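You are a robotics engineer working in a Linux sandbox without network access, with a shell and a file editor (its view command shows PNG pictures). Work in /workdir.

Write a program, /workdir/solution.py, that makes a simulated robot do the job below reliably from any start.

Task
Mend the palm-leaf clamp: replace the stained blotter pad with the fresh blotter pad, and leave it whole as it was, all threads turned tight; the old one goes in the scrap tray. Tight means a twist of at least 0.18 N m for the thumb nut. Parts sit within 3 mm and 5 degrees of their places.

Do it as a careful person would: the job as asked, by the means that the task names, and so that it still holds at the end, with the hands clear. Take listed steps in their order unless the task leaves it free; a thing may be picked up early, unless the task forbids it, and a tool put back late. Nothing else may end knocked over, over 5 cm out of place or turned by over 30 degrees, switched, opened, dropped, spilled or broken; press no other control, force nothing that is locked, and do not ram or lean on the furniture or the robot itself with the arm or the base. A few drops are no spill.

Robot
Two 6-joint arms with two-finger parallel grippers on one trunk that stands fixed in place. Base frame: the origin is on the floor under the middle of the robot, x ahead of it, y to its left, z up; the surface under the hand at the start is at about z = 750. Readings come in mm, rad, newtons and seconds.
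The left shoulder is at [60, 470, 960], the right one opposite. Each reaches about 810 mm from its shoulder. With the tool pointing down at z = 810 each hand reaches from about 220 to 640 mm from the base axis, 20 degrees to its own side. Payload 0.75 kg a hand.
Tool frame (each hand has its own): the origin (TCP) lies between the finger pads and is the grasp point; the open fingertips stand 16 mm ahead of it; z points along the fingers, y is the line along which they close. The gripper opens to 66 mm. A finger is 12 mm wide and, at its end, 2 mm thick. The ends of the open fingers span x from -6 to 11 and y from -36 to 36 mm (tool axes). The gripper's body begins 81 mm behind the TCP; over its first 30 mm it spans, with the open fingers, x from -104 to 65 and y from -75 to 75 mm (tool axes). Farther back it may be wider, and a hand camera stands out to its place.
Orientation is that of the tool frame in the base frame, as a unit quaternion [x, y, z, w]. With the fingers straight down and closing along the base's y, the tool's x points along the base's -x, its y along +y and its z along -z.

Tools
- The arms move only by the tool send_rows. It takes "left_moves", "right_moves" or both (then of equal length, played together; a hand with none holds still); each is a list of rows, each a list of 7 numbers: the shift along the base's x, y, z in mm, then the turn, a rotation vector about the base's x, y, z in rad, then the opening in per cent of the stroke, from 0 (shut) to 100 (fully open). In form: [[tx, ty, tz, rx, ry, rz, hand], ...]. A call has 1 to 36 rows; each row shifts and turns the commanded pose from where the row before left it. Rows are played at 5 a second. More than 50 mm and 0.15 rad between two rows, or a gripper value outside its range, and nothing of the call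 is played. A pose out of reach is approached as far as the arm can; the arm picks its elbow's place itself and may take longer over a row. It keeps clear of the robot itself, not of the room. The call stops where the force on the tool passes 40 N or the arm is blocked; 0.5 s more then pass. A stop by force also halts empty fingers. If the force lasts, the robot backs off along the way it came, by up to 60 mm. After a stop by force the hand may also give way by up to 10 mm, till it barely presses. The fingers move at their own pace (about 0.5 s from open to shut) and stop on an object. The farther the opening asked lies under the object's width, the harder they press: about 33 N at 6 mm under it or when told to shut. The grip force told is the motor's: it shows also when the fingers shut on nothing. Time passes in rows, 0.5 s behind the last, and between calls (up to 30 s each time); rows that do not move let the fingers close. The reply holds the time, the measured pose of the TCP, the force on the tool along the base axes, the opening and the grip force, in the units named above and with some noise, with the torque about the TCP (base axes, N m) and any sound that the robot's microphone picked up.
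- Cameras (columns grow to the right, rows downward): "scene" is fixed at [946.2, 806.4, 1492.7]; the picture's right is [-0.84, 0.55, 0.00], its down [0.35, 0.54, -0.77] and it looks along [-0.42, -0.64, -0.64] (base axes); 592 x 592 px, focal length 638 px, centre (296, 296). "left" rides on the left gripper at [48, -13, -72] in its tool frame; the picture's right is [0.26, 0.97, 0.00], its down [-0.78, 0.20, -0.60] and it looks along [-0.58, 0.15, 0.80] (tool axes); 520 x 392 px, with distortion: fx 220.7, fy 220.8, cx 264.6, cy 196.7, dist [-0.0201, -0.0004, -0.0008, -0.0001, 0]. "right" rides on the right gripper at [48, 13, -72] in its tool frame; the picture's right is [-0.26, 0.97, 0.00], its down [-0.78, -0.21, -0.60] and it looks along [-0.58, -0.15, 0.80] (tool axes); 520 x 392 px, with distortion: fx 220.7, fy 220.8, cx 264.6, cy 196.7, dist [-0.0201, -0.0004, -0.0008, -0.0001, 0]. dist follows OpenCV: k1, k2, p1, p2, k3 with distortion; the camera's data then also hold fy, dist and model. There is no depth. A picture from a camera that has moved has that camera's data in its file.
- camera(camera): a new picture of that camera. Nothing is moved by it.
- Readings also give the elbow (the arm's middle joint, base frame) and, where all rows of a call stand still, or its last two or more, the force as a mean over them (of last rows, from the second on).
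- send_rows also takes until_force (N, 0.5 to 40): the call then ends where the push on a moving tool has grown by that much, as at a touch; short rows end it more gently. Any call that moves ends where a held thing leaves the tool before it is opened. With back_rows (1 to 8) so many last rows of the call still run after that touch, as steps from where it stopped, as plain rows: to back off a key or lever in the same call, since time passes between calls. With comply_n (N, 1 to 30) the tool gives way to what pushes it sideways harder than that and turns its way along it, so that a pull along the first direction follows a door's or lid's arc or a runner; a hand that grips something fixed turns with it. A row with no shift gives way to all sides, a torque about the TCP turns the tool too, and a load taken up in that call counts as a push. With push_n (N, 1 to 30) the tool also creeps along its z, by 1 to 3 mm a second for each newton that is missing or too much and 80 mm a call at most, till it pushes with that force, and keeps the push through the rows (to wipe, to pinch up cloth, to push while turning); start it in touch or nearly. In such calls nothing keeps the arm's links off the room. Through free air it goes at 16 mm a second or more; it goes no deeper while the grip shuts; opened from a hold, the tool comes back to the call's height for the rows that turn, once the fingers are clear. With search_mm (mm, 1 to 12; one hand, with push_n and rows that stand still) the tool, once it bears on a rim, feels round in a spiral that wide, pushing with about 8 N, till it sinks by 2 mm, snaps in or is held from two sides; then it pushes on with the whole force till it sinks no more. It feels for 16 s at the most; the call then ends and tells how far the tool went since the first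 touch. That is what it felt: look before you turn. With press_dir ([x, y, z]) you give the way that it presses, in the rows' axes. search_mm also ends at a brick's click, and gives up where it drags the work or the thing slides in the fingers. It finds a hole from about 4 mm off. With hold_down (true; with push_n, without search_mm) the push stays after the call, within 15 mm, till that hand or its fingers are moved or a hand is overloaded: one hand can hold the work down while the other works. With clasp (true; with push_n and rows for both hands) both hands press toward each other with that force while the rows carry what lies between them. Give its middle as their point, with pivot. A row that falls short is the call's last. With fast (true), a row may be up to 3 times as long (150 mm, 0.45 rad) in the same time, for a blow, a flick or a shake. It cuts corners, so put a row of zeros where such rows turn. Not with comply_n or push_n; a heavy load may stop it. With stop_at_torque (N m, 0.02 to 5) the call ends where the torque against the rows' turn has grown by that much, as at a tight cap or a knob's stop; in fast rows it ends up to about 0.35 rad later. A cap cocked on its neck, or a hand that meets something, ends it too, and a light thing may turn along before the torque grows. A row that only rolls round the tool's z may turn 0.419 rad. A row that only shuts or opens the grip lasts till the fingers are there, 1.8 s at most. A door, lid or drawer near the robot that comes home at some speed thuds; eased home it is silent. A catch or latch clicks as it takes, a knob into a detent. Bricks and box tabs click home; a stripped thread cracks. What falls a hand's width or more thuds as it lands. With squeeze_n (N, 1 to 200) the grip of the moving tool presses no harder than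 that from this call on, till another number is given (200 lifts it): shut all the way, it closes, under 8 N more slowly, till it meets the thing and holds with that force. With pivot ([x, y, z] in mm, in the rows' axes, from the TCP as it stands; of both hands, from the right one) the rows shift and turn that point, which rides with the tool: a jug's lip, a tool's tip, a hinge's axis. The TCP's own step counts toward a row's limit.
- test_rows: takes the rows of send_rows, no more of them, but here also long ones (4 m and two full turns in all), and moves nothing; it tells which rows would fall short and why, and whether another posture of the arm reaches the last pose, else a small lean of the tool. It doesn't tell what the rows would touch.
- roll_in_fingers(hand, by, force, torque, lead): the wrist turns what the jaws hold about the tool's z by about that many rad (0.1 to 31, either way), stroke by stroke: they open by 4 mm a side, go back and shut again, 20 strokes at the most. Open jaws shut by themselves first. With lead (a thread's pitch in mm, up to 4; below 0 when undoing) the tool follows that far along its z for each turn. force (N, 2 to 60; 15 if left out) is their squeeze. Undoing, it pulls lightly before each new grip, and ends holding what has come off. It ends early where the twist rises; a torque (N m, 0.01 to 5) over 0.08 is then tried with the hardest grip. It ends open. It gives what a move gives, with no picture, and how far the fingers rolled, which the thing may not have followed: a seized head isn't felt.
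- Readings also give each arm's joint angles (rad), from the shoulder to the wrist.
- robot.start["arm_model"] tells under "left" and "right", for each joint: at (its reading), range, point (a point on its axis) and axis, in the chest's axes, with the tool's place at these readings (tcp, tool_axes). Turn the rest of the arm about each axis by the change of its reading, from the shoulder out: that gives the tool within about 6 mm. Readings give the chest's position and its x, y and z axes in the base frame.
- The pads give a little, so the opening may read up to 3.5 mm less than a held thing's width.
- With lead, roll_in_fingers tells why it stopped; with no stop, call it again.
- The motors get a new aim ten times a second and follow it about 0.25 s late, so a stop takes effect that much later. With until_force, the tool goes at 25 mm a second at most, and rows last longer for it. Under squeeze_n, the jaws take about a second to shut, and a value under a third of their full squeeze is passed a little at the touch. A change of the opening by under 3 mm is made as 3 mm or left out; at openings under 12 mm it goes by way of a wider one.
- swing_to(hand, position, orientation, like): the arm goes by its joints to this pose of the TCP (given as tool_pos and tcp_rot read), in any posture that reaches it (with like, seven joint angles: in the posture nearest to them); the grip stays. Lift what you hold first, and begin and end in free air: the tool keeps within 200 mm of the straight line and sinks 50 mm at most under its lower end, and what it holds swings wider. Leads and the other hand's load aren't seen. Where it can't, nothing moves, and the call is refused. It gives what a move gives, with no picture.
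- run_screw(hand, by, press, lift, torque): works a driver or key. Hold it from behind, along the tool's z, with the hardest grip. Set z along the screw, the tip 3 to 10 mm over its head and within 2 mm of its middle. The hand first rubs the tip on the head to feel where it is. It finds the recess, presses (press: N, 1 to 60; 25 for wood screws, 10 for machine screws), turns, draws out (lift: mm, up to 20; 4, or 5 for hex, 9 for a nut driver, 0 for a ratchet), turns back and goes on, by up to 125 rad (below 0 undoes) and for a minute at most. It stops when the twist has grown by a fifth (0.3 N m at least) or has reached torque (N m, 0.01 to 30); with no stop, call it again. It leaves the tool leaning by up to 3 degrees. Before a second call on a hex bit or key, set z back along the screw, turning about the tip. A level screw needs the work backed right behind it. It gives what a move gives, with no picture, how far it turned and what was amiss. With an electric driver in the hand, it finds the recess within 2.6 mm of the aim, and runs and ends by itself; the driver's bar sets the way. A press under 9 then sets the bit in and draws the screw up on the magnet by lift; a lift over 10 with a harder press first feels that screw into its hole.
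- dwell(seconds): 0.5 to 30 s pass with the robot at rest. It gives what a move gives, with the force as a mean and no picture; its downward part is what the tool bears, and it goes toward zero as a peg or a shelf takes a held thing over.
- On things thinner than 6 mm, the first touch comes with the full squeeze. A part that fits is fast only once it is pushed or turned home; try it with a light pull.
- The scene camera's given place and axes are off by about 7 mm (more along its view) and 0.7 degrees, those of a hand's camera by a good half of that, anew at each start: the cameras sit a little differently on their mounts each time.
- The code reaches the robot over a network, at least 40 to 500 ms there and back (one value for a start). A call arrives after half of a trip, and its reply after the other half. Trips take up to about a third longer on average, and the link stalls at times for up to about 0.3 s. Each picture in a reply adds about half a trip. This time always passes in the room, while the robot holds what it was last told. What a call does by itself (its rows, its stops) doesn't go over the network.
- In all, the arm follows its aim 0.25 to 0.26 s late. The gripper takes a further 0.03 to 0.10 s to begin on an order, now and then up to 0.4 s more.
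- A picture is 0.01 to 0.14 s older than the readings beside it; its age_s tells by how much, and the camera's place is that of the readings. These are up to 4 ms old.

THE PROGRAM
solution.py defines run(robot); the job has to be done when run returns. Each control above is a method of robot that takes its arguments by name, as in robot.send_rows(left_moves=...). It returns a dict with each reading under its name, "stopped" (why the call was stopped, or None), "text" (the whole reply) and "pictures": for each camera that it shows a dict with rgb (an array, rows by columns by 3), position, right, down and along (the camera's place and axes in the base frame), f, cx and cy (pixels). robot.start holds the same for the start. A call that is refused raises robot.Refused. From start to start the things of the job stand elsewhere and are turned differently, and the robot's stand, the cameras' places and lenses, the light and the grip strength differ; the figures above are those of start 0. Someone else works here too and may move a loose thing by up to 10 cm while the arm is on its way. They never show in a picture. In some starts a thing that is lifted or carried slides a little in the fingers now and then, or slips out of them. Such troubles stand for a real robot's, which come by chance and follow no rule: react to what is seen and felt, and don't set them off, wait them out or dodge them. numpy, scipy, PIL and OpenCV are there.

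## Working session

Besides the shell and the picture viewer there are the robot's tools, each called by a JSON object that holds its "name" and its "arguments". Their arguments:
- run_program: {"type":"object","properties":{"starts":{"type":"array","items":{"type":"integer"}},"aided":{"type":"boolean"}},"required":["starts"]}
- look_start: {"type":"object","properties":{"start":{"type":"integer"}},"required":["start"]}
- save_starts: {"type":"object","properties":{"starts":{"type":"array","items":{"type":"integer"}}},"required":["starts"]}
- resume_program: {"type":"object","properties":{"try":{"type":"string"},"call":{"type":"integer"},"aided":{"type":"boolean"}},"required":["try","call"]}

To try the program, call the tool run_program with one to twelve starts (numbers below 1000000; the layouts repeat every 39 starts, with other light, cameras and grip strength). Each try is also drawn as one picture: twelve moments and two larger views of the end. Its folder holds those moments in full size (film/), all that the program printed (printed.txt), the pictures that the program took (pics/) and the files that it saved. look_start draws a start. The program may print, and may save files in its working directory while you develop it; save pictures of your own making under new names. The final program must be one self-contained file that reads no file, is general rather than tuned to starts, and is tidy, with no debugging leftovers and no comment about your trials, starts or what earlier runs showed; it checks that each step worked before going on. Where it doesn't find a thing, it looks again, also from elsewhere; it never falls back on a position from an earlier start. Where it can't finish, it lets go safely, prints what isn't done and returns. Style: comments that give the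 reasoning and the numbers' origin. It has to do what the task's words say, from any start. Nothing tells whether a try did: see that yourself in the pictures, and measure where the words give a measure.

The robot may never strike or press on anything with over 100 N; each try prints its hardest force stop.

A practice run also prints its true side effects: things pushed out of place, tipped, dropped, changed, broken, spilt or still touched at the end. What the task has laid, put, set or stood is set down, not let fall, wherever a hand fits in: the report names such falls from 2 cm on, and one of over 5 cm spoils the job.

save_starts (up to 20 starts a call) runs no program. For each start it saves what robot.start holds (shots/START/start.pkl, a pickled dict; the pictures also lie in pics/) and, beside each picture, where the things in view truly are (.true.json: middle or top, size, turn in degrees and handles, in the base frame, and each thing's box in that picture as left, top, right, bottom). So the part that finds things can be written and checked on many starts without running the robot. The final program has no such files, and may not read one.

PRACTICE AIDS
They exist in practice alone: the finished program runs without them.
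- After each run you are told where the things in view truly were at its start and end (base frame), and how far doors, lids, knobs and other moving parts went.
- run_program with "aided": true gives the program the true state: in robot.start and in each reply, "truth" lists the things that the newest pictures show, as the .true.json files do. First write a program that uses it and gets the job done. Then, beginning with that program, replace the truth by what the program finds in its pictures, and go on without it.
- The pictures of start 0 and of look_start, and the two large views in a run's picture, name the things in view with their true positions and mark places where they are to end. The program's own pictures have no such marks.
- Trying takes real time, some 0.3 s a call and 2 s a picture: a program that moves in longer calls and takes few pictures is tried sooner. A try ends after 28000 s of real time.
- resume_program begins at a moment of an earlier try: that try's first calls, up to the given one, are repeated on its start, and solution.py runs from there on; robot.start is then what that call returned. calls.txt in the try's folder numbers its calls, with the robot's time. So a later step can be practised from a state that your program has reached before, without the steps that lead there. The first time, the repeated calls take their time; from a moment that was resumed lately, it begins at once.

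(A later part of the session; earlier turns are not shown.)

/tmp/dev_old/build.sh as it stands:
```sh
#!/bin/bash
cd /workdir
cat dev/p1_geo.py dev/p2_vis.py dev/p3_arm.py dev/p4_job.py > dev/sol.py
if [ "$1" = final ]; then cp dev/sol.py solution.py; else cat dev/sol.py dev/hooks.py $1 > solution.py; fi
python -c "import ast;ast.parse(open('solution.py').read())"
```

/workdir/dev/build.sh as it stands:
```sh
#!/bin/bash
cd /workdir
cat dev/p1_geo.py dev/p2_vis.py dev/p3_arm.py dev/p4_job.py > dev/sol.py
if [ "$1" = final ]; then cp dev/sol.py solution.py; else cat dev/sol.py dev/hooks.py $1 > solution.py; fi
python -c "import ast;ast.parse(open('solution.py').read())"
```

```bash
cd /workdir && cat dev/mock.py | head -120; ls runs | tail -30
```

```text
"""Crude kinematic mock (no vision) that shakes out plain errors in the job logic.  mock.py START [slip-call ...]"""
import sys,pickle,json,glob,types; sys.path.insert(0,'/workdir/dev')
import sol
from sol import *
np.set_printoptions(precision=1,suppress=True,linewidth=200)
class Refused(Exception): pass
class Rob:
    Refused=Refused
    def __init__(s,n,slips=(),verbose=False):
        s.start=pickle.load(open(f'/workdir/shots/{n}/start.pkl','rb')); s.r=dict(s.start); s.n=0; s.t=0; s.slips=list(slips); s.carry=0; s.v=verbose
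        tr={t['name']:t for t in json.load(open(glob.glob(f'/workdir/shots/{n}/pics/*scene*.true.json')[0]))['things']}
        for f in glob.glob(f'/workdir/shots/{n}/pics/*.true.json'):
            tr.update({t['name']:t for t in json.load(open(f))['things']})
        P=lambda k:flat(*tr[k]['centre'][:2],TABLE,np.radians(tr[k]['yaw'])%np.pi)
        C=P('clamp bed'); s.W={'clamp':C,'fresh pad':P('fresh blotter pad'),'scrap tray':P('scrap tray')}
        for k,z in(('stained pad',38),('pale bundle',48),('top pad',61),('board',71)): s.W[k]=raised(C,z)
        s.W['left nut']=C@pose(p=(65,0,87)); s.W['right nut']=C@pose(p=(-65,0,87))
        s.H={'stained pad':10,'fresh pad':10,'top pad':10,'pale bundle':13,'board':16,'left nut':16,'right nut':16}
        s.turns={'left nut':0.,'right nut':0.}; s.A={k:Arm(s,k) for k in('left','right')}; s.cmd={k:a.home for k,a in s.A.items()}; s.q={k:a.zero for k,a in s.A.items()}; s.held={'left':None,'right':None}
    def fall(s,k):
        P=s.W[k]; z=TABLE
        for o,Q in s.W.items():
            d=np.abs(apply(inverse(Q),P[:3,3]))
            if o==k or Q[2,3]>P[2,3]+2: continue
            if o=='scrap tray' and d[0]<145 and d[1]<50: z=max(z,TABLE+4)
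            elif o=='clamp' and d[0]<145 and d[1]<35: z=max(z,TABLE+38)
            elif o in s.H and 'nut' not in o and d[0]<125 and d[1]<35: z=max(z,Q[2,3]+s.H[o])
        if 'nut' in k and k in s.turns: return
        s.W[k]=flat(*P[:2,3],z,yaw_of(P))
    def goto(s,h,T,op):
        a=s.A[h]; q=a.solve(T,s.q[h],605); lag=np.array([0,.018,.006,0,0,0]); old=a.forward(s.q[h]); q=q+lag; R=a.forward(q); Mz=0; F=0; stop=None
        if s.held[h]:
            k,H=s.held[h]
            if op>(20 if 'nut' in k else 48): s.held[h]=None; s.fall(k); s.v and k not in s.turns and print('  put',k,s.W[k][:3,3])
            elif k in s.turns:
                d=rotvec(R[:3,:3]@old[:3,:3].T)[2]; s.turns[k]+=d/2/np.pi; Mz=.05*(d<0)+max(0,-s.turns[k])*6.28*.155
                s.W[k][2,3]=837+np.clip(s.turns[k],0,5.5)
                if s.turns[k]>5.9 and abs(d)<.03 and (R@H)[2,3]>s.W[k][2,3]+3: del s.turns[k]; s.W[k]=R@H
                elif (R@H)[2,3]>s.W[k][2,3]+3: F=-14; R=R.copy(); R[2,3]=old[2,3]; q=a.solve(R,q,605)
                else: s.held[h]=(k,inverse(R)@s.W[k])
            else:
                s.W[k]=R@H
                if 'nut' in k and s.W[k][2,3]<841.5 and R[2,3]<old[2,3] and any(np.linalg.norm(apply(s.W['clamp'],(x,0,90))-s.W[k][:3,3])<4 for x in(65,-65)): s.turns[k]=5.
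                s.carry+=1
                if s.slips and s.carry==s.slips[0]: s.slips.pop(0); s.held[h]=None; s.fall(k); stop='the held thing left the tool'; print('  SLIP',k,s.W[k][:3,3])
        elif op<48:
            for k,hh in s.H.items():
                p=apply(inverse(s.W[k]),apply(R,(0,0,14)))
                if 0<p[2]<hh and abs(p[1])<6 and abs(p[0])<(8 if 'nut' in k else 120) and op<(20 if 'nut' in k else 48): s.held[h]=(k,inverse(R)@s.W[k])
        s.q[h]=q; s.cmd[h]=T; g=op if not s.held[h] else 26 if 'nut' in s.held[h][0] else 53 if s.held[h][0]=='board' else 49
        s.r=dict(s.r); s.r.update({h+'_tool_pos':R[:3,3],h+'_tcp_rot':Rotation.from_matrix(R[:3,:3]).as_quat(),h+'_joint angles':np.insert(q,2,0),h+'_finger_gap':g,h+'_ft_force':[0,0,F],h+'_moment':[0,0,Mz],'stopped':stop})
        if stop: s.cmd[h]=R
        s.op=op; return stop
    def send_rows(s,**k):
        (h,rows),=[(n[:-6],v) for n,v in k.items() if n.endswith('_moves')]; s.n+=1; s.t+=.9+.2*len(rows)
        assert 0<len(rows)<=36
        for r in rows:
            T=s.cmd[h]; turn=np.linalg.norm(r[3:6]); assert np.linalg.norm(r[:3])<=50 and (turn<=.15 or turn<=.419 and np.linalg.norm(np.cross(r[3:6],T[:3,2]))<.02 and np.linalg.norm(r[:3])<2),r
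            if s.goto(h,pose(rot(r[3:6])@T[:3,:3],T[:3,3]+r[:3]),r[6]*.66): break
        return s.r
    def swing_to(s,hand,position,orientation,like):
        s.n+=1; s.t+=3; s.goto(hand,pose(Rotation.from_quat(orientation).as_matrix(),position),s.r[hand+'_finger_gap']-8*bool(s.held[hand])); return s.r
class V:
    def __init__(s,j): s.joints=j
    def from_above(s,c,cam,xs,ys,z):
        x,y=np.meshgrid(xs,ys); return np.where(x<165,-1.,1.)
def view(self,p=None): self.robot.n+=1; self.robot.t+=.5; return V(self.read_joints())
def locate(self,thing,radius=15.,turn=.12,still=False,view=None,around=None):
    view=view or self.view(); P=self.robot.W[thing.name]; around=thing.pose[:2,3] if around is None else around
    if np.abs(P[:2,3]-around).max()>radius or (not thing.askew and abs(P[2,3]-thing.rest)>5): return False
    thing.pose=P.copy(); return True
def check_hold(self):
    if not self.grips(self.held): raise Mishap('left the fingers')
    self.hold=inverse(self.tool())@self.robot.W[self.held.name]; return True
Arm.view,Arm.locate,Arm.check_hold=view,locate,check_hold
sol.on_posts=lambda v,c,cl:cl.pose; sol.find_mount=lambda v,n:n
if __name__=='__main__':
    r=Rob(int(sys.argv[1]),map(int,sys.argv[2:]),True); run(r); print(r.n,round(r.t),r.carry,r.turns,{k:P[:3,3] for k,P in r.W.items()})
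024_start0
024_start16
025_start0
025_start1
025_start11
025_start14
025_start16
025_start2
025_start22
025_start30
027_start0
027_start1
027_start11
027_start12
027_start14
027_start22
027_start29
027_start30
027_start4
027_start9
028_start10
028_start16
028_start19
028_start22
028_start29
028_start3
028_start32
028_start38
028_start5
028_start6
```

```bash
cd /workdir && mkdir -p bak9 && cp dev/p[1-4]_*.py bak9/ && dev/build.sh && wc -l solution.py
```

```text
1976 solution.py
```

{"name": "run_program", "arguments": {"starts": [39,40,41,43,48,49,50,51,53,61,68,69], "aided": true}}

```text
start 39: the program ran to its end; ended at 1585 s after 884 calls; force stops 1, the hardest at 40 N; side effects: none; picture: runs/029_start39/film.png
truly, at the start (base frame, mm): blotter pad middle [410.0, 65.0, 770.0], turned -90.0 degrees; dark leaf bundle middle [410.0, 65.0, 781.0], turned -90.0 degrees; fresh blotter pad middle [494.0, -174.0, 755.0], turned -91.0 degrees; pale leaf bundle middle [410.0, 65.0, 804.0], turned -90.0 degrees; blotter pad middle [410.0, 65.0, 816.0], turned -90.0 degrees; clamp board middle [410.0, 65.0, 829.0], turned -90.0 degrees; thumb nut middle [410.0, 130.0, 845.0], turned -90.0 degrees; thumb nut middle [410.0, 0.0, 845.0], turned -90.0 degrees; stained blotter pad middle [410.0, 65.0, 793.0], turned -90.0 degrees; scrap top [380.0, -275.0, 754.0], turned -90.0 degrees; clamp bed middle [410.0, 65.0, 797.0], turned -90.0 degrees; scrap tray middle [380.0, -275.0, 761.0], turned -90.0 degrees; leaflet middle [428.0, 453.0, 883.0], turned -91.0 degrees; fanned book middle [680.0, -12.0, 853.0], turned -71.0 degrees; toppled book middle [718.0, 175.0, 765.0], turned -174.0 degrees
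truly, at the end (base frame, mm): blotter pad middle [407.0, 66.0, 770.0], turned -91.0 degrees; dark leaf bundle middle [407.0, 66.0, 781.0], turned -91.0 degrees; fresh blotter pad middle [407.0, 66.0, 793.0], turned -91.0 degrees; pale leaf bundle middle [407.0, 65.0, 804.0], turned -91.0 degrees; blotter pad middle [406.0, 67.0, 816.0], turned -91.0 degrees; clamp board middle [406.0, 65.0, 829.0], turned -91.0 degrees; thumb nut middle [407.0, 131.0, 845.0], turned 126.0 degrees; thumb nut middle [405.0, 1.0, 845.0], turned 152.0 degrees; stained blotter pad middle [383.0, -276.0, 759.0], turned -90.0 degrees; scrap top [380.0, -275.0, 754.0], turned -90.0 degrees; leaflet middle [428.0, 453.0, 883.0], turned -91.0 degrees; scrap tray middle [380.0, -275.0, 761.0], turned -90.0 degrees; clamp bed middle [406.0, 66.0, 797.0], turned -91.0 degrees
#609 Trying again: the left arm was stopped (stopped in row 10 (left hand): the force on the tool passed its limit at 40 N (the readings are from after the
END 1584.8

start 40: the program ran to its end; ended at 1550 s after 973 calls; force stops 1, the hardest at 44 N; side effects: none; picture: runs/029_start40/film.png
truly, at the start (base frame, mm): blotter pad middle [460.0, 115.0, 770.0], turned -90.0 degrees; dark leaf bundle middle [460.0, 115.0, 781.0], turned -90.0 degrees; fresh blotter pad middle [580.0, -292.0, 755.0], turned 85.0 degrees; pale leaf bundle middle [460.0, 115.0, 804.0], turned -90.0 degrees; blotter pad middle [460.0, 115.0, 816.0], turned -90.0 degrees; clamp board middle [460.0, 115.0, 829.0], turned -90.0 degrees; thumb nut middle [460.0, 180.0, 845.0], turned -90.0 degrees; thumb nut middle [460.0, 50.0, 845.0], turned -90.0 degrees; stained blotter pad middle [460.0, 115.0, 793.0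], turned -90.0 degrees; scrap top [430.0, -225.0, 754.0], turned -90.0 degrees; scrap tray middle [430.0, -225.0, 761.0], turned -90.0 degrees; clamp bed middle [460.0, 115.0, 797.0], turned -90.0 degrees; leaflet middle [468.0, 500.0, 883.0], turned -96.0 degrees; fanned book middle [730.0, 38.0, 853.0], turned -71.0 degrees
truly, at the end (base frame, mm): blotter pad middle [459.0, 115.0, 770.0], turned -91.0 degrees; dark leaf bundle middle [458.0, 115.0, 781.0], turned -91.0 degrees; fresh blotter pad middle [459.0, 115.0, 793.0], turned 89.0 degrees; pale leaf bundle middle [459.0, 115.0, 804.0], turned -91.0 degrees; blotter pad middle [459.0, 114.0, 816.0], turned -91.0 degrees; clamp board middle [458.0, 114.0, 829.0], turned -91.0 degrees; thumb nut middle [459.0, 180.0, 845.0], turned -20.0 degrees; thumb nut middle [458.0, 50.0, 845.0], turned 101.0 degrees; stained blotter pad middle [432.0, -226.0, 759.0], turned -90.0 degrees; scrap top [430.0, -225.0, 754.0], turned -90.0 degrees; leaflet middle [468.0, 500.0, 883.0], turned -96.0 degrees; scrap tray middle [430.0, -225.0, 761.0], turned -90.0 degrees; clamp bed middle [459.0, 115.0, 797.0], turned -91.0 degrees
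#538 Trying again: the left arm was stopped (stopped in row 6 (left hand): the held thing left the tool; the commanded pose is now the measured one).
#551 Trying again: the left arm was stopped (stopped in row 8 (left hand): the force on the tool passed its limit at 44 N (the readings are from after the 
#684 Trying again: the left arm was stopped (stopped in row 9 (left hand): the held thing left the tool; the commanded pose is now the measured one).
END 1549.5

start 41: the program ran to its end; ended at 1828 s after 1029 calls; force stops 1, the hardest at 40 N; side effects: none; picture: runs/029_start41/film.png
truly, at the start (base frame, mm): blotter pad middle [510.0, 115.0, 770.0], turned -90.0 degrees; dark leaf bundle middle [510.0, 115.0, 781.0], turned -90.0 degrees; fresh blotter pad middle [583.0, -257.0, 755.0], turned -87.0 degrees; pale leaf bundle middle [510.0, 115.0, 804.0], turned -90.0 degrees; blotter pad middle [510.0, 115.0, 816.0], turned -90.0 degrees; clamp board middle [510.0, 115.0, 829.0], turned -90.0 degrees; thumb nut middle [510.0, 180.0, 845.0], turned -90.0 degrees; thumb nut middle [510.0, 50.0, 845.0], turned -90.0 degrees; stained blotter pad middle [510.0, 115.0, 793.0], turned -90.0 degrees; scrap top [480.0, -225.0, 754.0], turned -90.0 degrees; scrap tray middle [480.0, -225.0, 761.0], turned -90.0 degrees; clamp bed middle [510.0, 115.0, 797.0], turned -90.0 degrees; leaflet middle [521.0, 508.0, 883.0], turned -95.0 degrees; fanned book middle [780.0, 38.0, 853.0], turned -71.0 degrees
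truly, at the end (base frame, mm): blotter pad middle [507.0, 114.0, 770.0], turned -91.0 degrees; dark leaf bundle middle [507.0, 114.0, 781.0], turned -91.0 degrees; fresh blotter pad middle [507.0, 113.0, 793.0], turned -91.0 degrees; pale leaf bundle middle [508.0, 114.0, 804.0], turned -91.0 degrees; blotter pad middle [508.0, 114.0, 816.0], turned -91.0 degrees; clamp board middle [508.0, 114.0, 829.0], turned -90.0 degrees; thumb nut middle [507.0, 49.0, 845.0], turned 101.0 degrees; thumb nut middle [508.0, 179.0, 845.0], turned 137.0 degrees; stained blotter pad middle [481.0, -226.0, 759.0], turned -90.0 degrees; scrap top [480.0, -225.0, 754.0], turned -90.0 degrees; scrap tray middle [480.0, -225.0, 761.0], turned -90.0 degrees; leaflet middle [521.0, 508.0, 883.0], turned -95.0 degrees; clamp bed middle [507.0, 114.0, 797.0], turned -91.0 degrees
#258 Trying again: the right nut isn't where it was.
#352 Trying again: the left arm was stopped (stopped in row 8 (left hand): the held thing left the tool; the commanded pose is now the measured one).
#586 Trying again: the left arm was stopped (stopped in row 12 (left hand): the force on the tool passed its limit at 40 N (the readings are from after the
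#714 Trying again: the left arm was stopped (stopped in row 6 (left hand): the held thing left the tool; the commanded pose is now the measured one).
END 1828.0

start 43: the program ran to its end; ended at 957 s after 616 calls; force stops 0; side effects: none; picture: runs/029_start43/film.png
truly, at the start (base frame, mm): blotter pad middle [410.0, 115.0, 770.0], turned -90.0 degrees; dark leaf bundle middle [410.0, 115.0, 781.0], turned -90.0 degrees; fresh blotter pad middle [512.0, -165.0, 755.0], turned -85.0 degrees; pale leaf bundle middle [410.0, 115.0, 804.0], turned -90.0 degrees; blotter pad middle [410.0, 115.0, 816.0], turned -90.0 degrees; clamp board middle [410.0, 115.0, 829.0], turned -90.0 degrees; thumb nut middle [410.0, 180.0, 845.0], turned -90.0 degrees; thumb nut middle [410.0, 50.0, 845.0], turned -90.0 degrees; stained blotter pad middle [410.0, 115.0, 793.0], turned -90.0 degrees; scrap top [380.0, -225.0, 754.0], turned -90.0 degrees; scrap tray middle [380.0, -225.0, 761.0], turned -90.0 degrees; clamp bed middle [410.0, 115.0, 797.0], turned -90.0 degrees; fanned book middle [680.0, 38.0, 853.0], turned -71.0 degrees; leaflet middle [411.0, 511.0, 883.0], turned -86.0 degrees; fanned book middle [710.0, -302.0, 865.0], turned -53.0 degrees
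truly, at the end (base frame, mm): blotter pad middle [410.0, 115.0, 770.0], turned -90.0 degrees; dark leaf bundle middle [410.0, 115.0, 781.0], turned -90.0 degrees; fresh blotter pad middle [409.0, 116.0, 793.0], turned -90.0 degrees; pale leaf bundle middle [410.0, 116.0, 804.0], turned -91.0 degrees; blotter pad middle [410.0, 115.0, 816.0], turned -90.0 degrees; clamp board middle [409.0, 116.0, 829.0], turned -90.0 degrees; thumb nut middle [410.0, 180.0, 845.0], turned 125.0 degrees; thumb nut middle [409.0, 50.0, 845.0], turned 132.0 degrees; stained blotter pad middle [379.0, -225.0, 759.0], turned -90.0 degrees; scrap top [380.0, -225.0, 754.0], turned -90.0 degrees; scrap tray middle [380.0, -225.0, 761.0], turned -90.0 degrees; leaflet middle [411.0, 511.0, 883.0], turned -86.0 degrees; clamp bed middle [409.0, 115.0, 797.0], turned -90.0 degrees
END 957.2

start 48: the program ran to its end; ended at 505 s after 311 calls; force stops 1, the hardest at 40 N; side effects: none; picture: runs/029_start48/film.png
truly, at the start (base frame, mm): blotter pad middle [510.0, 115.0, 770.0], turned -90.0 degrees; dark leaf bundle middle [510.0, 115.0, 781.0], turned -90.0 degrees; fresh blotter pad middle [604.0, -166.0, 755.0], turned -93.0 degrees; pale leaf bundle middle [510.0, 115.0, 804.0], turned -90.0 degrees; blotter pad middle [510.0, 115.0, 816.0], turned -90.0 degrees; clamp board middle [510.0, 115.0, 829.0], turned -90.0 degrees; thumb nut middle [510.0, 180.0, 845.0], turned -90.0 degrees; thumb nut middle [510.0, 50.0, 845.0], turned -90.0 degrees; stained blotter pad middle [510.0, 115.0, 793.0], turned -90.0 degrees; scrap top [480.0, -225.0, 754.0], turned -90.0 degrees; clamp bed middle [510.0, 115.0, 797.0], turned -90.0 degrees; scrap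 tray middle [480.0, -225.0, 761.0], turned -90.0 degrees
truly, at the end (base frame, mm): blotter pad middle [511.0, 115.0, 770.0], turned -90.0 degrees; dark leaf bundle middle [511.0, 115.0, 781.0], turned -90.0 degrees; fresh blotter pad middle [604.0, -166.0, 755.0], turned -93.0 degrees; pale leaf bundle middle [510.0, 115.0, 804.0], turned -90.0 degrees; blotter pad middle [511.0, 115.0, 816.0], turned -90.0 degrees; clamp board middle [511.0, 115.0, 829.0], turned -90.0 degrees; thumb nut middle [383.0, 302.0, 758.0], turned 159.0 degrees; thumb nut middle [289.0, 176.0, 758.0], turned 160.0 degrees; stained blotter pad middle [511.0, 115.0, 793.0], turned -90.0 degrees; scrap top [480.0, -225.0, 754.0], turned -90.0 degrees; scrap tray middle [480.0, -225.0, 761.0], turned -90.0 degrees; leaflet middle [555.0, 491.0, 883.0], turned -87.0 degrees; clamp bed middle [510.0, 115.0, 797.0], turned -90.0 degrees
#280 Trying again: the right nut isn't where it was.
#288 Trying again: the left arm was stopped (stopped in row 12 (left hand): the force on the tool passed its limit at 40 N (the readings are from after the
#291 Trying again: the hand can't get at the right nut.
#299 Trying again: the hand can't get at the right nut.
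#303 Trying again: the hand can't get at the right nut.
#307 Trying again: the hand can't get at the right nut.
#307 Giving up: 6 tries weren't enough.  Not done: take the right nut off; take the board off; take the top pad off; take the pale bundle off; put the stai
END 504.6

start 49: the program ran to its end; ended at 559 s after 339 calls; force stops 0; side effects: none; picture: runs/029_start49/film.png
truly, at the start (base frame, mm): blotter pad middle [410.0, 115.0, 770.0], turned -90.0 degrees; dark leaf bundle middle [410.0, 115.0, 781.0], turned -90.0 degrees; fresh blotter pad middle [508.0, -231.0, 755.0], turned -78.0 degrees; pale leaf bundle middle [410.0, 115.0, 804.0], turned -90.0 degrees; blotter pad middle [410.0, 115.0, 816.0], turned -90.0 degrees; clamp board middle [410.0, 115.0, 829.0], turned -90.0 degrees; thumb nut middle [410.0, 180.0, 845.0], turned -90.0 degrees; thumb nut middle [410.0, 50.0, 845.0], turned -90.0 degrees; stained blotter pad middle [410.0, 115.0, 793.0], turned -90.0 degrees; scrap top [380.0, -225.0, 754.0], turned -90.0 degrees; scrap tray middle [380.0, -225.0, 761.0], turned -90.0 degrees; clamp bed middle [410.0, 115.0, 797.0], turned -90.0 degrees; fanned book middle [680.0, 38.0, 853.0], turned -71.0 degrees; leaflet middle [408.0, 509.0, 883.0], turned -99.0 degrees; fanned book middle [710.0, -302.0, 865.0], turned -53.0 degrees
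truly, at the end (base frame, mm): blotter pad middle [411.0, 115.0, 770.0], turned -90.0 degrees; dark leaf bundle middle [411.0, 115.0, 781.0], turned -90.0 degrees; fresh blotter pad middle [508.0, -231.0, 755.0], turned -78.0 degrees; pale leaf bundle middle [308.0, 172.0, 782.0], turned -90.0 degrees; blotter pad middle [306.0, 174.0, 771.0], turned -90.0 degrees; clamp board middle [306.0, 174.0, 758.0], turned -90.0 degrees; thumb nut middle [251.0, 116.0, 758.0], turned 157.0 degrees; thumb nut middle [242.0, 233.0, 758.0], turned 158.0 degrees; stained blotter pad middle [212.0, -44.0, 755.0], turned -90.0 degrees; scrap top [380.0, -225.0, 754.0], turned -90.0 degrees; leaflet middle [408.0, 509.0, 883.0], turned -99.0 degrees; scrap tray middle [380.0, -225.0, 761.0], turned -90.0 degrees; clamp bed middle [410.0, 115.0, 797.0], turned -90.0 degrees
#201 Trying again: the left arm was stopped (stopped in row 8 (left hand): the held thing left the tool; the commanded pose is now the measured one).
#277 Trying again: the right hand can't get round the stained pad.
#283 Trying again: the stained pad isn't where it was.
#297 Trying again: the stained pad isn't where it was.
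#307 Trying again: the stained pad isn't where it was.
#321 Trying again: the stained pad isn't where it was.
#335 Trying again: the stained pad isn't where it was.
#335 Giving up: 6 tries weren't enough.  Not done: put the stained pad into the scrap tray; put the fresh pad on; put the pale bundle on; put the top pad o
END 558.6

start 50: the program ran to its end; ended at 326 s after 172 calls; force stops 0; side effects: pl nut0 on the floor; picture: runs/029_start50/film.png
truly, at the start (base frame, mm): blotter pad middle [510.0, 165.0, 770.0], turned -90.0 degrees; dark leaf bundle middle [510.0, 165.0, 781.0], turned -90.0 degrees; fresh blotter pad middle [614.0, -194.0, 755.0], turned -84.0 degrees; pale leaf bundle middle [510.0, 165.0, 804.0], turned -90.0 degrees; blotter pad middle [510.0, 165.0, 816.0], turned -90.0 degrees; clamp board middle [510.0, 165.0, 829.0], turned -90.0 degrees; thumb nut middle [510.0, 230.0, 845.0], turned -90.0 degrees; thumb nut middle [510.0, 100.0, 845.0], turned -90.0 degrees; stained blotter pad middle [510.0, 165.0, 793.0], turned -90.0 degrees; scrap top [480.0, -175.0, 754.0], turned -90.0 degrees; scrap tray middle [480.0, -175.0, 761.0], turned -90.0 degrees; clamp bed middle [510.0, 165.0, 797.0], turned -90.0 degrees
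truly, at the end (base frame, mm): blotter pad middle [510.0, 166.0, 770.0], turned -90.0 degrees; dark leaf bundle middle [510.0, 165.0, 781.0], turned -90.0 degrees; fresh blotter pad middle [614.0, -194.0, 755.0], turned -84.0 degrees; pale leaf bundle middle [510.0, 165.0, 804.0], turned -90.0 degrees; blotter pad middle [510.0, 165.0, 816.0], turned -90.0 degrees; clamp board middle [510.0, 165.0, 829.0], turned -90.0 degrees; thumb nut middle [510.0, 101.0, 845.0], turned -90.0 degrees; stained blotter pad middle [510.0, 165.0, 793.0], turned -90.0 degrees; scrap top [480.0, -175.0, 754.0], turned -90.0 degrees; scrap tray middle [480.0, -175.0, 761.0], turned -90.0 degrees; leaflet middle [523.0, 546.0, 883.0], turned -92.0 degrees; clamp bed middle [510.0, 166.0, 797.0], turned -90.0 degrees
#133 Trying again: the left nut isn't where it was.
#143 Trying again: the hand can't get at the left nut.
#147 Trying again: the hand can't get at the left nut.
#157 Trying again: the hand can't get at the left nut.
#161 Trying again: the hand can't get at the left nut.
#168 Trying again: something is in the way of the left hand.
#168 Giving up: 6 tries weren't enough.  Not done: take the left nut off; take the right nut off; take the board off; take the top pad off; take the pale b
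END 325.8

start 51: the program ran to its end; ended at 1372 s after 794 calls; force stops 0; side effects: none; picture: runs/029_start51/film.png
truly, at the start (base frame, mm): blotter pad middle [410.0, 15.0, 770.0], turned -90.0 degrees; dark leaf bundle middle [410.0, 15.0, 781.0], turned -90.0 degrees; fresh blotter pad middle [525.0, -303.0, 755.0], turned -93.0 degrees; pale leaf bundle middle [410.0, 15.0, 804.0], turned -90.0 degrees; blotter pad middle [410.0, 15.0, 816.0], turned -90.0 degrees; clamp board middle [410.0, 15.0, 829.0], turned -90.0 degrees; thumb nut middle [410.0, 80.0, 845.0], turned -90.0 degrees; thumb nut middle [410.0, -50.0, 845.0], turned -90.0 degrees; stained blotter pad middle [410.0, 15.0, 793.0], turned -90.0 degrees; scrap top [380.0, -325.0, 754.0], turned -90.0 degrees; clamp bed middle [410.0, 15.0, 797.0], turned -90.0 degrees; scrap tray middle [380.0, -325.0, 761.0], turned -90.0 degrees; fanned book middle [680.0, -62.0, 853.0], turned -71.0 degrees; leaflet middle [428.0, 412.0, 883.0], turned -94.0 degrees
truly, at the end (base frame, mm): blotter pad middle [409.0, 15.0, 770.0], turned -90.0 degrees; dark leaf bundle middle [409.0, 15.0, 781.0], turned -90.0 degrees; fresh blotter pad middle [410.0, 14.0, 793.0], turned -90.0 degrees; pale leaf bundle middle [409.0, 14.0, 804.0], turned -90.0 degrees; blotter pad middle [409.0, 14.0, 816.0], turned -90.0 degrees; clamp board middle [410.0, 14.0, 829.0], turned -90.0 degrees; thumb nut middle [410.0, 80.0, 845.0], turned 142.0 degrees; thumb nut middle [410.0, -50.0, 845.0], turned 171.0 degrees; stained blotter pad middle [382.0, -329.0, 759.0], turned -90.0 degrees; scrap top [380.0, -325.0, 754.0], turned -90.0 degrees; leaflet middle [428.0, 412.0, 883.0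], turned -94.0 degrees; scrap tray middle [380.0, -325.0, 761.0], turned -90.0 degrees; clamp bed middle [410.0, 15.0, 797.0], turned -90.0 degrees
#310 Trying again: the fingers don't come to rest beside the fresh pad.
#368 Trying again: the left hand doesn't get where it is sent.
#425 Trying again: the left arm was stopped (stopped in row 8 (left hand): the held thing left the tool; the commanded pose is now the measured one).
#494 Trying again: the left arm was stopped (stopped in row 7 (left hand): the held thing left the tool; the commanded pose is now the measured one).
#546 Trying again: the left nut isn't made out in the fingers.
END 1371.5

start 53: the program ran to its end; ended at 1577 s after 955 calls; force stops 0; side effects: none; picture: runs/029_start53/film.png
truly, at the start (base frame, mm): blotter pad middle [460.0, 65.0, 770.0], turned -90.0 degrees; dark leaf bundle middle [460.0, 65.0, 781.0], turned -90.0 degrees; fresh blotter pad middle [547.0, -206.0, 755.0], turned -93.0 degrees; pale leaf bundle middle [460.0, 65.0, 804.0], turned -90.0 degrees; blotter pad middle [460.0, 65.0, 816.0], turned -90.0 degrees; clamp board middle [460.0, 65.0, 829.0], turned -90.0 degrees; thumb nut middle [460.0, 130.0, 845.0], turned -90.0 degrees; thumb nut middle [460.0, 0.0, 845.0], turned -90.0 degrees; stained blotter pad middle [460.0, 65.0, 793.0], turned -90.0 degrees; scrap top [430.0, -275.0, 754.0], turned -90.0 degrees; clamp bed middle [460.0, 65.0, 797.0], turned -90.0 degrees; scrap tray middle [430.0, -275.0, 761.0], turned -90.0 degrees; leaflet middle [488.0, 445.0, 883.0], turned -88.0 degrees; fanned book middle [730.0, -12.0, 853.0], turned -71.0 degrees
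truly, at the end (base frame, mm): blotter pad middle [456.0, 65.0, 770.0], turned -90.0 degrees; dark leaf bundle middle [456.0, 65.0, 781.0], turned -90.0 degrees; fresh blotter pad middle [457.0, 65.0, 793.0], turned -90.0 degrees; pale leaf bundle middle [458.0, 64.0, 804.0], turned -90.0 degrees; blotter pad middle [457.0, 65.0, 816.0], turned -90.0 degrees; clamp board middle [456.0, 64.0, 829.0], turned -90.0 degrees; thumb nut middle [457.0, 130.0, 845.0], turned 125.0 degrees; thumb nut middle [457.0, 0.0, 845.0], turned 150.0 degrees; stained blotter pad middle [431.0, -273.0, 759.0], turned -90.0 degrees; scrap top [430.0, -275.0, 754.0], turned -90.0 degrees; leaflet middle [488.0, 445.0, 883.0], turned -88.0 degrees; scrap tray middle [430.0, -275.0, 761.0], turned -90.0 degrees; clamp bed middle [457.0, 65.0, 797.0], turned -90.0 degrees
END 1577.2

start 61: the program ran to its end; ended at 1290 s after 811 calls; force stops 0; side effects: none; picture: runs/029_start61/film.png
truly, at the start (base frame, mm): blotter pad middle [410.0, -35.0, 770.0], turned -90.0 degrees; dark leaf bundle middle [410.0, -35.0, 781.0], turned -90.0 degrees; fresh blotter pad middle [544.0, -368.0, 755.0], turned -90.0 degrees; pale leaf bundle middle [410.0, -35.0, 804.0], turned -90.0 degrees; blotter pad middle [410.0, -35.0, 816.0], turned -90.0 degrees; clamp board middle [410.0, -35.0, 829.0], turned -90.0 degrees; thumb nut middle [410.0, 30.0, 845.0], turned -90.0 degrees; thumb nut middle [410.0, -100.0, 845.0], turned -90.0 degrees; stained blotter pad middle [410.0, -35.0, 793.0], turned -90.0 degrees; scrap top [380.0, -375.0, 754.0], turned -90.0 degrees; clamp bed middle [410.0, -35.0, 797.0], turned -90.0 degrees; scrap tray middle [380.0, -375.0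, 761.0], turned -90.0 degrees; fanned book middle [680.0, -112.0, 853.0], turned -71.0 degrees; leaflet middle [425.0, 357.0, 883.0], turned -85.0 degrees; fanned book middle [710.0, -452.0, 865.0], turned -53.0 degrees; toppled book middle [718.0, 76.0, 765.0], turned -174.0 degrees
truly, at the end (base frame, mm): blotter pad middle [409.0, -34.0, 770.0], turned -90.0 degrees; dark leaf bundle middle [409.0, -34.0, 781.0], turned -90.0 degrees; fresh blotter pad middle [409.0, -33.0, 793.0], turned -91.0 degrees; pale leaf bundle middle [410.0, -33.0, 804.0], turned -91.0 degrees; blotter pad middle [410.0, -33.0, 816.0], turned -91.0 degrees; clamp board middle [409.0, -34.0, 829.0], turned -91.0 degrees; thumb nut middle [410.0, 31.0, 845.0], turned 65.0 degrees; thumb nut middle [409.0, -99.0, 845.0], turned -112.0 degrees; stained blotter pad middle [383.0, -375.0, 759.0], turned -90.0 degrees; scrap top [380.0, -375.0, 754.0], turned -90.0 degrees; leaflet middle [425.0, 357.0, 883.0], turned -85.0 degrees; scrap tray middle [380.0, -375.0, 761.0], turned -90.0 degrees; clamp bed middle [410.0, -34.0, 797.0], turned -91.0 degrees
END 1290.1

start 68: the program ran to its end; ended at 1054 s after 718 calls; force stops 0; side effects: none; picture: runs/029_start68/film.png
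truly, at the start (base frame, mm): blotter pad middle [460.0, 165.0, 770.0], turned -90.0 degrees; dark leaf bundle middle [460.0, 165.0, 781.0], turned -90.0 degrees; fresh blotter pad middle [560.0, -289.0, 755.0], turned 99.0 degrees; pale leaf bundle middle [460.0, 165.0, 804.0], turned -90.0 degrees; blotter pad middle [460.0, 165.0, 816.0], turned -90.0 degrees; clamp board middle [460.0, 165.0, 829.0], turned -90.0 degrees; thumb nut middle [460.0, 230.0, 845.0], turned -90.0 degrees; thumb nut middle [460.0, 100.0, 845.0], turned -90.0 degrees; stained blotter pad middle [460.0, 165.0, 793.0], turned -90.0 degrees; scrap top [430.0, -175.0, 754.0], turned -90.0 degrees; scrap tray middle [430.0, -175.0, 761.0], turned -90.0 degrees; clamp bed middle [460.0, 165.0, 797.0], turned -90.0 degrees; leaflet middle [462.0, 562.0, 883.0], turned -83.0 degrees; fanned book middle [730.0, 88.0, 853.0], turned -71.0 degrees
truly, at the end (base frame, mm): blotter pad middle [458.0, 166.0, 770.0], turned -90.0 degrees; dark leaf bundle middle [458.0, 166.0, 781.0], turned -90.0 degrees; fresh blotter pad middle [458.0, 167.0, 793.0], turned 90.0 degrees; pale leaf bundle middle [458.0, 166.0, 804.0], turned -90.0 degrees; blotter pad middle [459.0, 166.0, 816.0], turned -90.0 degrees; clamp board middle [459.0, 166.0, 829.0], turned -90.0 degrees; thumb nut middle [459.0, 231.0, 845.0], turned 131.0 degrees; thumb nut middle [459.0, 101.0, 845.0], turned 109.0 degrees; stained blotter pad middle [428.0, -177.0, 759.0], turned -90.0 degrees; scrap top [430.0, -175.0, 754.0], turned -90.0 degrees; scrap tray middle [430.0, -175.0, 761.0], turned -90.0 degrees; leaflet middle [462.0, 562.0, 883.0], turned -83.0 degrees; clamp bed middle [459.0, 166.0, 797.0], turned -90.0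 degrees
END 1054.3

start 69: the program ran to its end; ended at 730 s after 380 calls; force stops 0; side effects: none; picture: runs/029_start69/film.png
truly, at the start (base frame, mm): blotter pad middle [410.0, 165.0, 770.0], turned -90.0 degrees; dark leaf bundle middle [410.0, 165.0, 781.0], turned -90.0 degrees; fresh blotter pad middle [514.0, -31.0, 755.0], turned -82.0 degrees; pale leaf bundle middle [410.0, 165.0, 804.0], turned -90.0 degrees; blotter pad middle [410.0, 165.0, 816.0], turned -90.0 degrees; clamp board middle [410.0, 165.0, 829.0], turned -90.0 degrees; thumb nut middle [410.0, 230.0, 845.0], turned -90.0 degrees; thumb nut middle [410.0, 100.0, 845.0], turned -90.0 degrees; stained blotter pad middle [410.0, 165.0, 793.0], turned -90.0 degrees; scrap top [380.0, -175.0, 754.0], turned -90.0 degrees; clamp bed middle [410.0, 165.0, 797.0], turned -90.0 degrees; scrap tray middle [380.0, -175.0, 761.0], turned -90.0 degrees; fanned book middle [680.0, 88.0, 853.0], turned -71.0 degrees; leaflet middle [426.0, 552.0, 883.0], turned -83.0 degrees
truly, at the end (base frame, mm): blotter pad middle [411.0, 166.0, 770.0], turned -90.0 degrees; dark leaf bundle middle [411.0, 166.0, 781.0], turned -90.0 degrees; fresh blotter pad middle [238.0, -43.0, 755.0], turned -89.0 degrees; pale leaf bundle middle [263.0, 239.0, 782.0], turned -90.0 degrees; blotter pad middle [263.0, 238.0, 771.0], turned -90.0 degrees; clamp board middle [261.0, 240.0, 758.0], turned -90.0 degrees; thumb nut middle [312.0, 181.0, 758.0], turned 156.0 degrees; thumb nut middle [310.0, 309.0, 758.0], turned 157.0 degrees; stained blotter pad middle [379.0, -176.0, 759.0], turned -90.0 degrees; scrap top [380.0, -175.0, 754.0], turned -90.0 degrees; scrap tray middle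 [380.0, -175.0, 761.0], turned -90.0 degrees; leaflet middle [426.0, 552.0, 883.0], turned -83.0 degrees; clamp bed middle [410.0, 166.0, 797.0], turned -90.0 degrees
#247 Trying again: the left arm was stopped (stopped in row 6 (left hand): the held thing left the tool; the commanded pose is now the measured one).
#319 Trying again: the left hand can't get round the fresh pad.
#329 Trying again: the fresh pad isn't where it was.
#343 Trying again: the left hand can't get round the fresh pad.
#355 Trying again: the fresh pad isn't where it was.
#369 Trying again: the left hand can't get round the fresh pad.
#376 Trying again: the fresh pad isn't where it was.
#376 Giving up: 6 tries weren't enough.  Not done: put the fresh pad on; put the pale bundle on; put the top pad on; put the board on; screw the left nut t
END 729.6
```

```bash
cd /workdir; awk '/#12[3-9] |#13[0-9] |#14[0-3] /' runs/029_start50/dbg.txt | cut -c1-260 | head -50
```

```text
     #123 move l [260. 272. 805.] miss [ 0.5 -2.   1.1] [-0.3 -0.2 -0.3] F [0.8, -0.5, 3.2] r 283
  #124 hold left nut [(1.0, 0)] OK gap 25.2 moved [-0.1  0.   0. ] [0.2 0.2 0. ] at [260.5 267.9 786.2] tilt [0.3 0.2] true [227.0, 307.0, 781.0] 155.0 3
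     #125 down l [260. 272. 789.] miss [ 1.7 -1.6  1.4] [-0.2 -0.2  0.3] F [2.7, -2.0, -1.1] r 279
     #126 down l [260. 272. 789.] miss [-1.6  0.4  0.4] [-0.1  0.  -0.2] F [-2.2, 2.4, -0.1] r 279
     #127 down* l [260. 272. 776.] miss [-0.3  0.1 -0.6] [-0.  -0.  -0.2] F [-2.9, 1.3, 1.1] r 278
     #130 move l [266. 274. 821.] miss [ 1.8 -0.1  2.3] [-0.2 -0.6 -0.2] F [-0.6, -0.1, -6.2] r 286
  #132 see l left nut   [(0.38, 0)] FAIL [259.7 270.1 750. ] 2.0 true [510.0, 101.0, 845.0] -90.0 0 err [  1.1    6.41 -12.25   1.43   7.19   0.76] 0.1s
  #133 see l left nut   [(0.4, 13), (0.4, 6), (0.4, 0)] FAIL [259.7 270.1 750. ] 2.0 true [510.0, 101.0, 845.0] -90.0 0 err [  1.1    6.41 -12.25   1.43   7.19   0.76] 0.1s
!!! #133 Trying again: the left nut isn't where it was.
#133 t=231.8 recover []
#133 t=231.8 empty_hands []
     #136 move l [268. 274. 884.] miss [0.1 1.3 1.4] [ 0.1 -0.1 -0.4] F [-0.2, -0.5, -5.6] r 305
#136 t=237.1 find_again ['left nut']
#136 t=237.1 look_round []
  #137 see l left nut  askew [(0.28, 0), (0.0, 0), (0.0, 0), (0.0, 0), (0.0, 0), (0.0, 0), (0.0, 0), (0.0, 0), (0.0, 0), (0.0, 0), (0.0, 0), (0.0, 0), (0.0, 0), (0.0, 0), (0.0, 0), (0.0, 0), (0.0, 0), (0.0, 0), (0.0, 0), (0.0, 0), (0.0, 0), (0.0, 0), (0.0, 0),
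     #138 move l [230. 340. 950.] miss [0.9 0.3 1.2] [-0.3 -0.3 -0.2] F [5.4, -4.4, -1.4] r 286
  #139 see l left nut  askew [(0.11, 0), (0.0, 0), (0.0, 0), (0.0, 0), (0.0, 0), (0.0, 0), (0.0, 0), (0.0, 0), (0.0, 0), (0.0, 0), (0.0, 0), (0.0, 0), (0.0, 0), (0.0, 0), (0.0, 0), (0.0, 0), (0.0, 0), (0.0, 0), (0.0, 0), (0.0, 0), (0.0, 0), (0.0, 0), (0.0, 0)]
     #140 move l [230. 270. 950.] miss [-0.4  0.8 -1.5] [ 0.2  0.2 -0.1] F [-1.4, 2.3, 1.5] r 323
  #141 see l left nut  askew [(0.05, 0), (0.04, 0), (0.03, 0), (0.0, 0), (0.0, 0), (0.02, 0), (0.0, 0), (0.0, 0), (0.0, 0), (0.0, 0), (0.04, 0), (0.0, 0), (0.0, 0), (0.1, 0), (0.03, 0), (0.03, 0), (0.0, 0), (0.0, 0), (0.1, 0), (0.0, 0), (0.0, 0), (0.0, 0), (0.
#141 t=249.0 search ['left nut']
     #142 move l [ 230.  280. 1040.] miss [-0.5 -0.3  1.6] [-0.2 -0.1 -0.2] F [2.8, -5.6, 0.7] r 378
  #143 see l left nut  askew [(0.0, 0), (0.41, 0), (0.74, 0), (0.43, 0), (0.52, 0), (0.74, 0), (0.61, 0), (0.67, 0), (0.79, 0), (0.42, 0), (0.7, 3), (0.46, 0), (0.58, 0), (0.79, 0), (0.79, 0), (0.6, 0), (0.64, 0), (0.58, 0), (0.78, 0), (0.73, 0), (0.61, 0), (0
#143 t=252.5 stand_up ['left nut']
#143 t=252.5 take_nut ['left', 'left nut']
!!! #143 Trying again: the hand can't get at the left nut.
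#143 t=252.5 recover []
#143 t=252.5 empty_hands []
```

```bash
cd /workdir && grep -a ' see ' runs/029_start50/dbg.txt | head -48 | sed -E 's/\[\(.*\)\] (OK|FAIL)/\1/' | cut -c1-170 | awk 'NR<=16 || NR%3==0'
```

```text
  #14 see l clamp   OK [495.7 176.  750. ] 91.5 true [510.0, 165.0, 797.0] -90.0 0 err [ 0.31 -3.55 -1.32  1.63  4.33 -0.38] 0.3s
  #16 see l clamp   OK [497.2 176.  750. ] 91.5 true [510.0, 165.0, 797.0] -90.0 0 err [ 0.23 -3.57 -1.42  1.69  4.69 -0.16] 1.5s
  #18 see l clamp still  FAIL [497.2 176.  750. ] 91.5 true [510.0, 165.0, 797.0] -90.0 0 err [ 0.23 -3.57 -1.42  1.69  4.69 -0.16] 3.5s
  #20 see l clamp still  FAIL [497.2 176.  750. ] 91.5 true [510.0, 165.0, 797.0] -90.0 0 err [ 0.23 -3.57 -1.42  1.69  4.69 -0.16] 1.4s
  #29 see r clamp still  OK [497.2 175.9 750. ] 91.5 true [510.0, 165.0, 797.0] -90.0 0 err [ 0.09  0.71 -0.13 -0.31 -0.59  0.47] 0.4s
  #31 see r clamp still  OK [497.1 175.8 750. ] 91.4 true [510.0, 165.0, 797.0] -90.0 0 err [ 0.69  0.67 -0.32 -0.87 -0.13  1.19] 0.5s
  #33 see r clamp still  OK [496.9 175.7 750. ] 91.3 true [510.0, 165.0, 797.0] -90.0 0 err [ 1.1   0.72 -0.55 -0.99  0.03  1.63] 1.4s
  #35 see r scrap tray   OK [ 476.4 -162.   750. ] 91.7 true [480.0, -175.0, 761.0] -90.0 0 err [ 1.99  0.67 -1.12 -1.94  1.06  2.29] 0.2s
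  #37 see r fresh pad   OK [ 612.9 -177.3  750. ] 97.8 true [614.0, -194.0, 755.0] -84.0 0 err [ 1.95  0.8  -1.36 -1.81  1.3   2.29] 0.4s
  #40 see l left nut   OK [508.7 223.5 864.1] 91.5 true [510.0, 230.0, 845.0] -90.0 0 err [ 0.41 -0.78 -4.52  1.61  5.62  0.27] 0.1s
  #42 see l left nut   OK [514.9 220.  859.7] 91.5 true [510.0, 230.0, 845.0] -90.0 0 err [ 0.5   1.23 -6.81  1.66  6.17  0.33] 0.1s
  #44 see l left nut   OK [518.8 217.5 855.4] 91.5 true [510.0, 230.0, 845.0] -90.0 0 err [ 0.6   2.55 -8.31  1.66  6.56  0.45] 0.1s
  #46 see l left nut   OK [521.  215.5 852.7] 91.5 true [510.0, 230.0, 845.0] -90.0 0 err [ 0.66  3.46 -9.35  1.68  6.78  0.47] 0.1s
  #51 see l left nut   OK [522.1 214.1 849.8] 91.5 true [510.0, 230.0, 845.0] 90.0 0 err [  0.73   4.06 -10.02   1.67   6.97   0.54] 0.1s
  #53 see l left nut   OK [523.9 213.2 849.3] 91.5 true [510.0, 230.0, 845.0] 90.0 0 err [  0.78   4.55 -10.55   1.66   7.08   0.59] 0.1s
  #55 see l left nut   OK [524.  212.5 847.8] 91.5 true [510.0, 230.0, 845.0] 90.0 0 err [  0.83   4.91 -10.93   1.64   7.16   0.62] 0.1s
  #62 see l left nut   OK [525.4 211.4 846.2] 91.5 true [510.0, 230.0, 846.0] -91.0 0 err [  0.89   5.42 -11.46   1.63   7.25   0.65] 0.1s
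  #74 see l left nut   OK [526.1 210.4 844.5] 91.5 true [510.0, 230.0, 847.0] -93.0 0 err [  0.95   5.88 -11.9    1.61   7.28   0.64] 0.1s
  #86 see l left nut   OK [526.1 209.6 845. ] 91.5 true [510.0, 230.0, 848.0] -103.0 0 err [  1.01   6.14 -12.1    1.56   7.28   0.68] 0.1s
  #98 see l left nut   OK [526.3 209.7 844. ] 91.5 true [510.0, 231.0, 849.0] -113.0 0 err [  1.04   6.29 -12.19   1.51   7.25   0.72] 0.1s
  #113 see l left nut   OK [526.6 209.1 845.1] 91.5 true [510.0, 230.0, 850.0] 67.0 0 err [  1.09   6.38 -12.24   1.45   7.21   0.75] 0.1s
  #133 see l left nut   FAIL [259.7 270.1 750. ] 2.0 true [510.0, 101.0, 845.0] -90.0 0 err [  1.1    6.41 -12.25   1.43   7.19   0.76] 0.1s
  #141 see l left nut  askew FAIL [259.7 270.1 750. ] 2.0 true [510.0, 101.0, 845.0] -90.0 0 err [  1.1    6.41 -12.25   1.43   7.19   0.76] 0.8s
  #151 see l left nut  askew FAIL [440.6 383.4 780.9] 1.4 true [510.0, 101.0, 845.0] -90.0 0 err [  1.1    6.42 -12.27   1.44   7.19   0.65] 0.1s
  #157 see l left nut  askew OK [698.2 369.6 797.8] 1.4 true [510.0, 101.0, 845.0] -90.0 0 err [  1.1    6.42 -12.26   1.44   7.19   0.65] 4.0s
  #167 see l left nut  askew OK [555.9 249.3 782.3] 12.0 true [510.0, 101.0, 845.0] -90.0 0 err [  1.09   6.45 -12.38   1.39   7.19   0.47] 0.9s
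```

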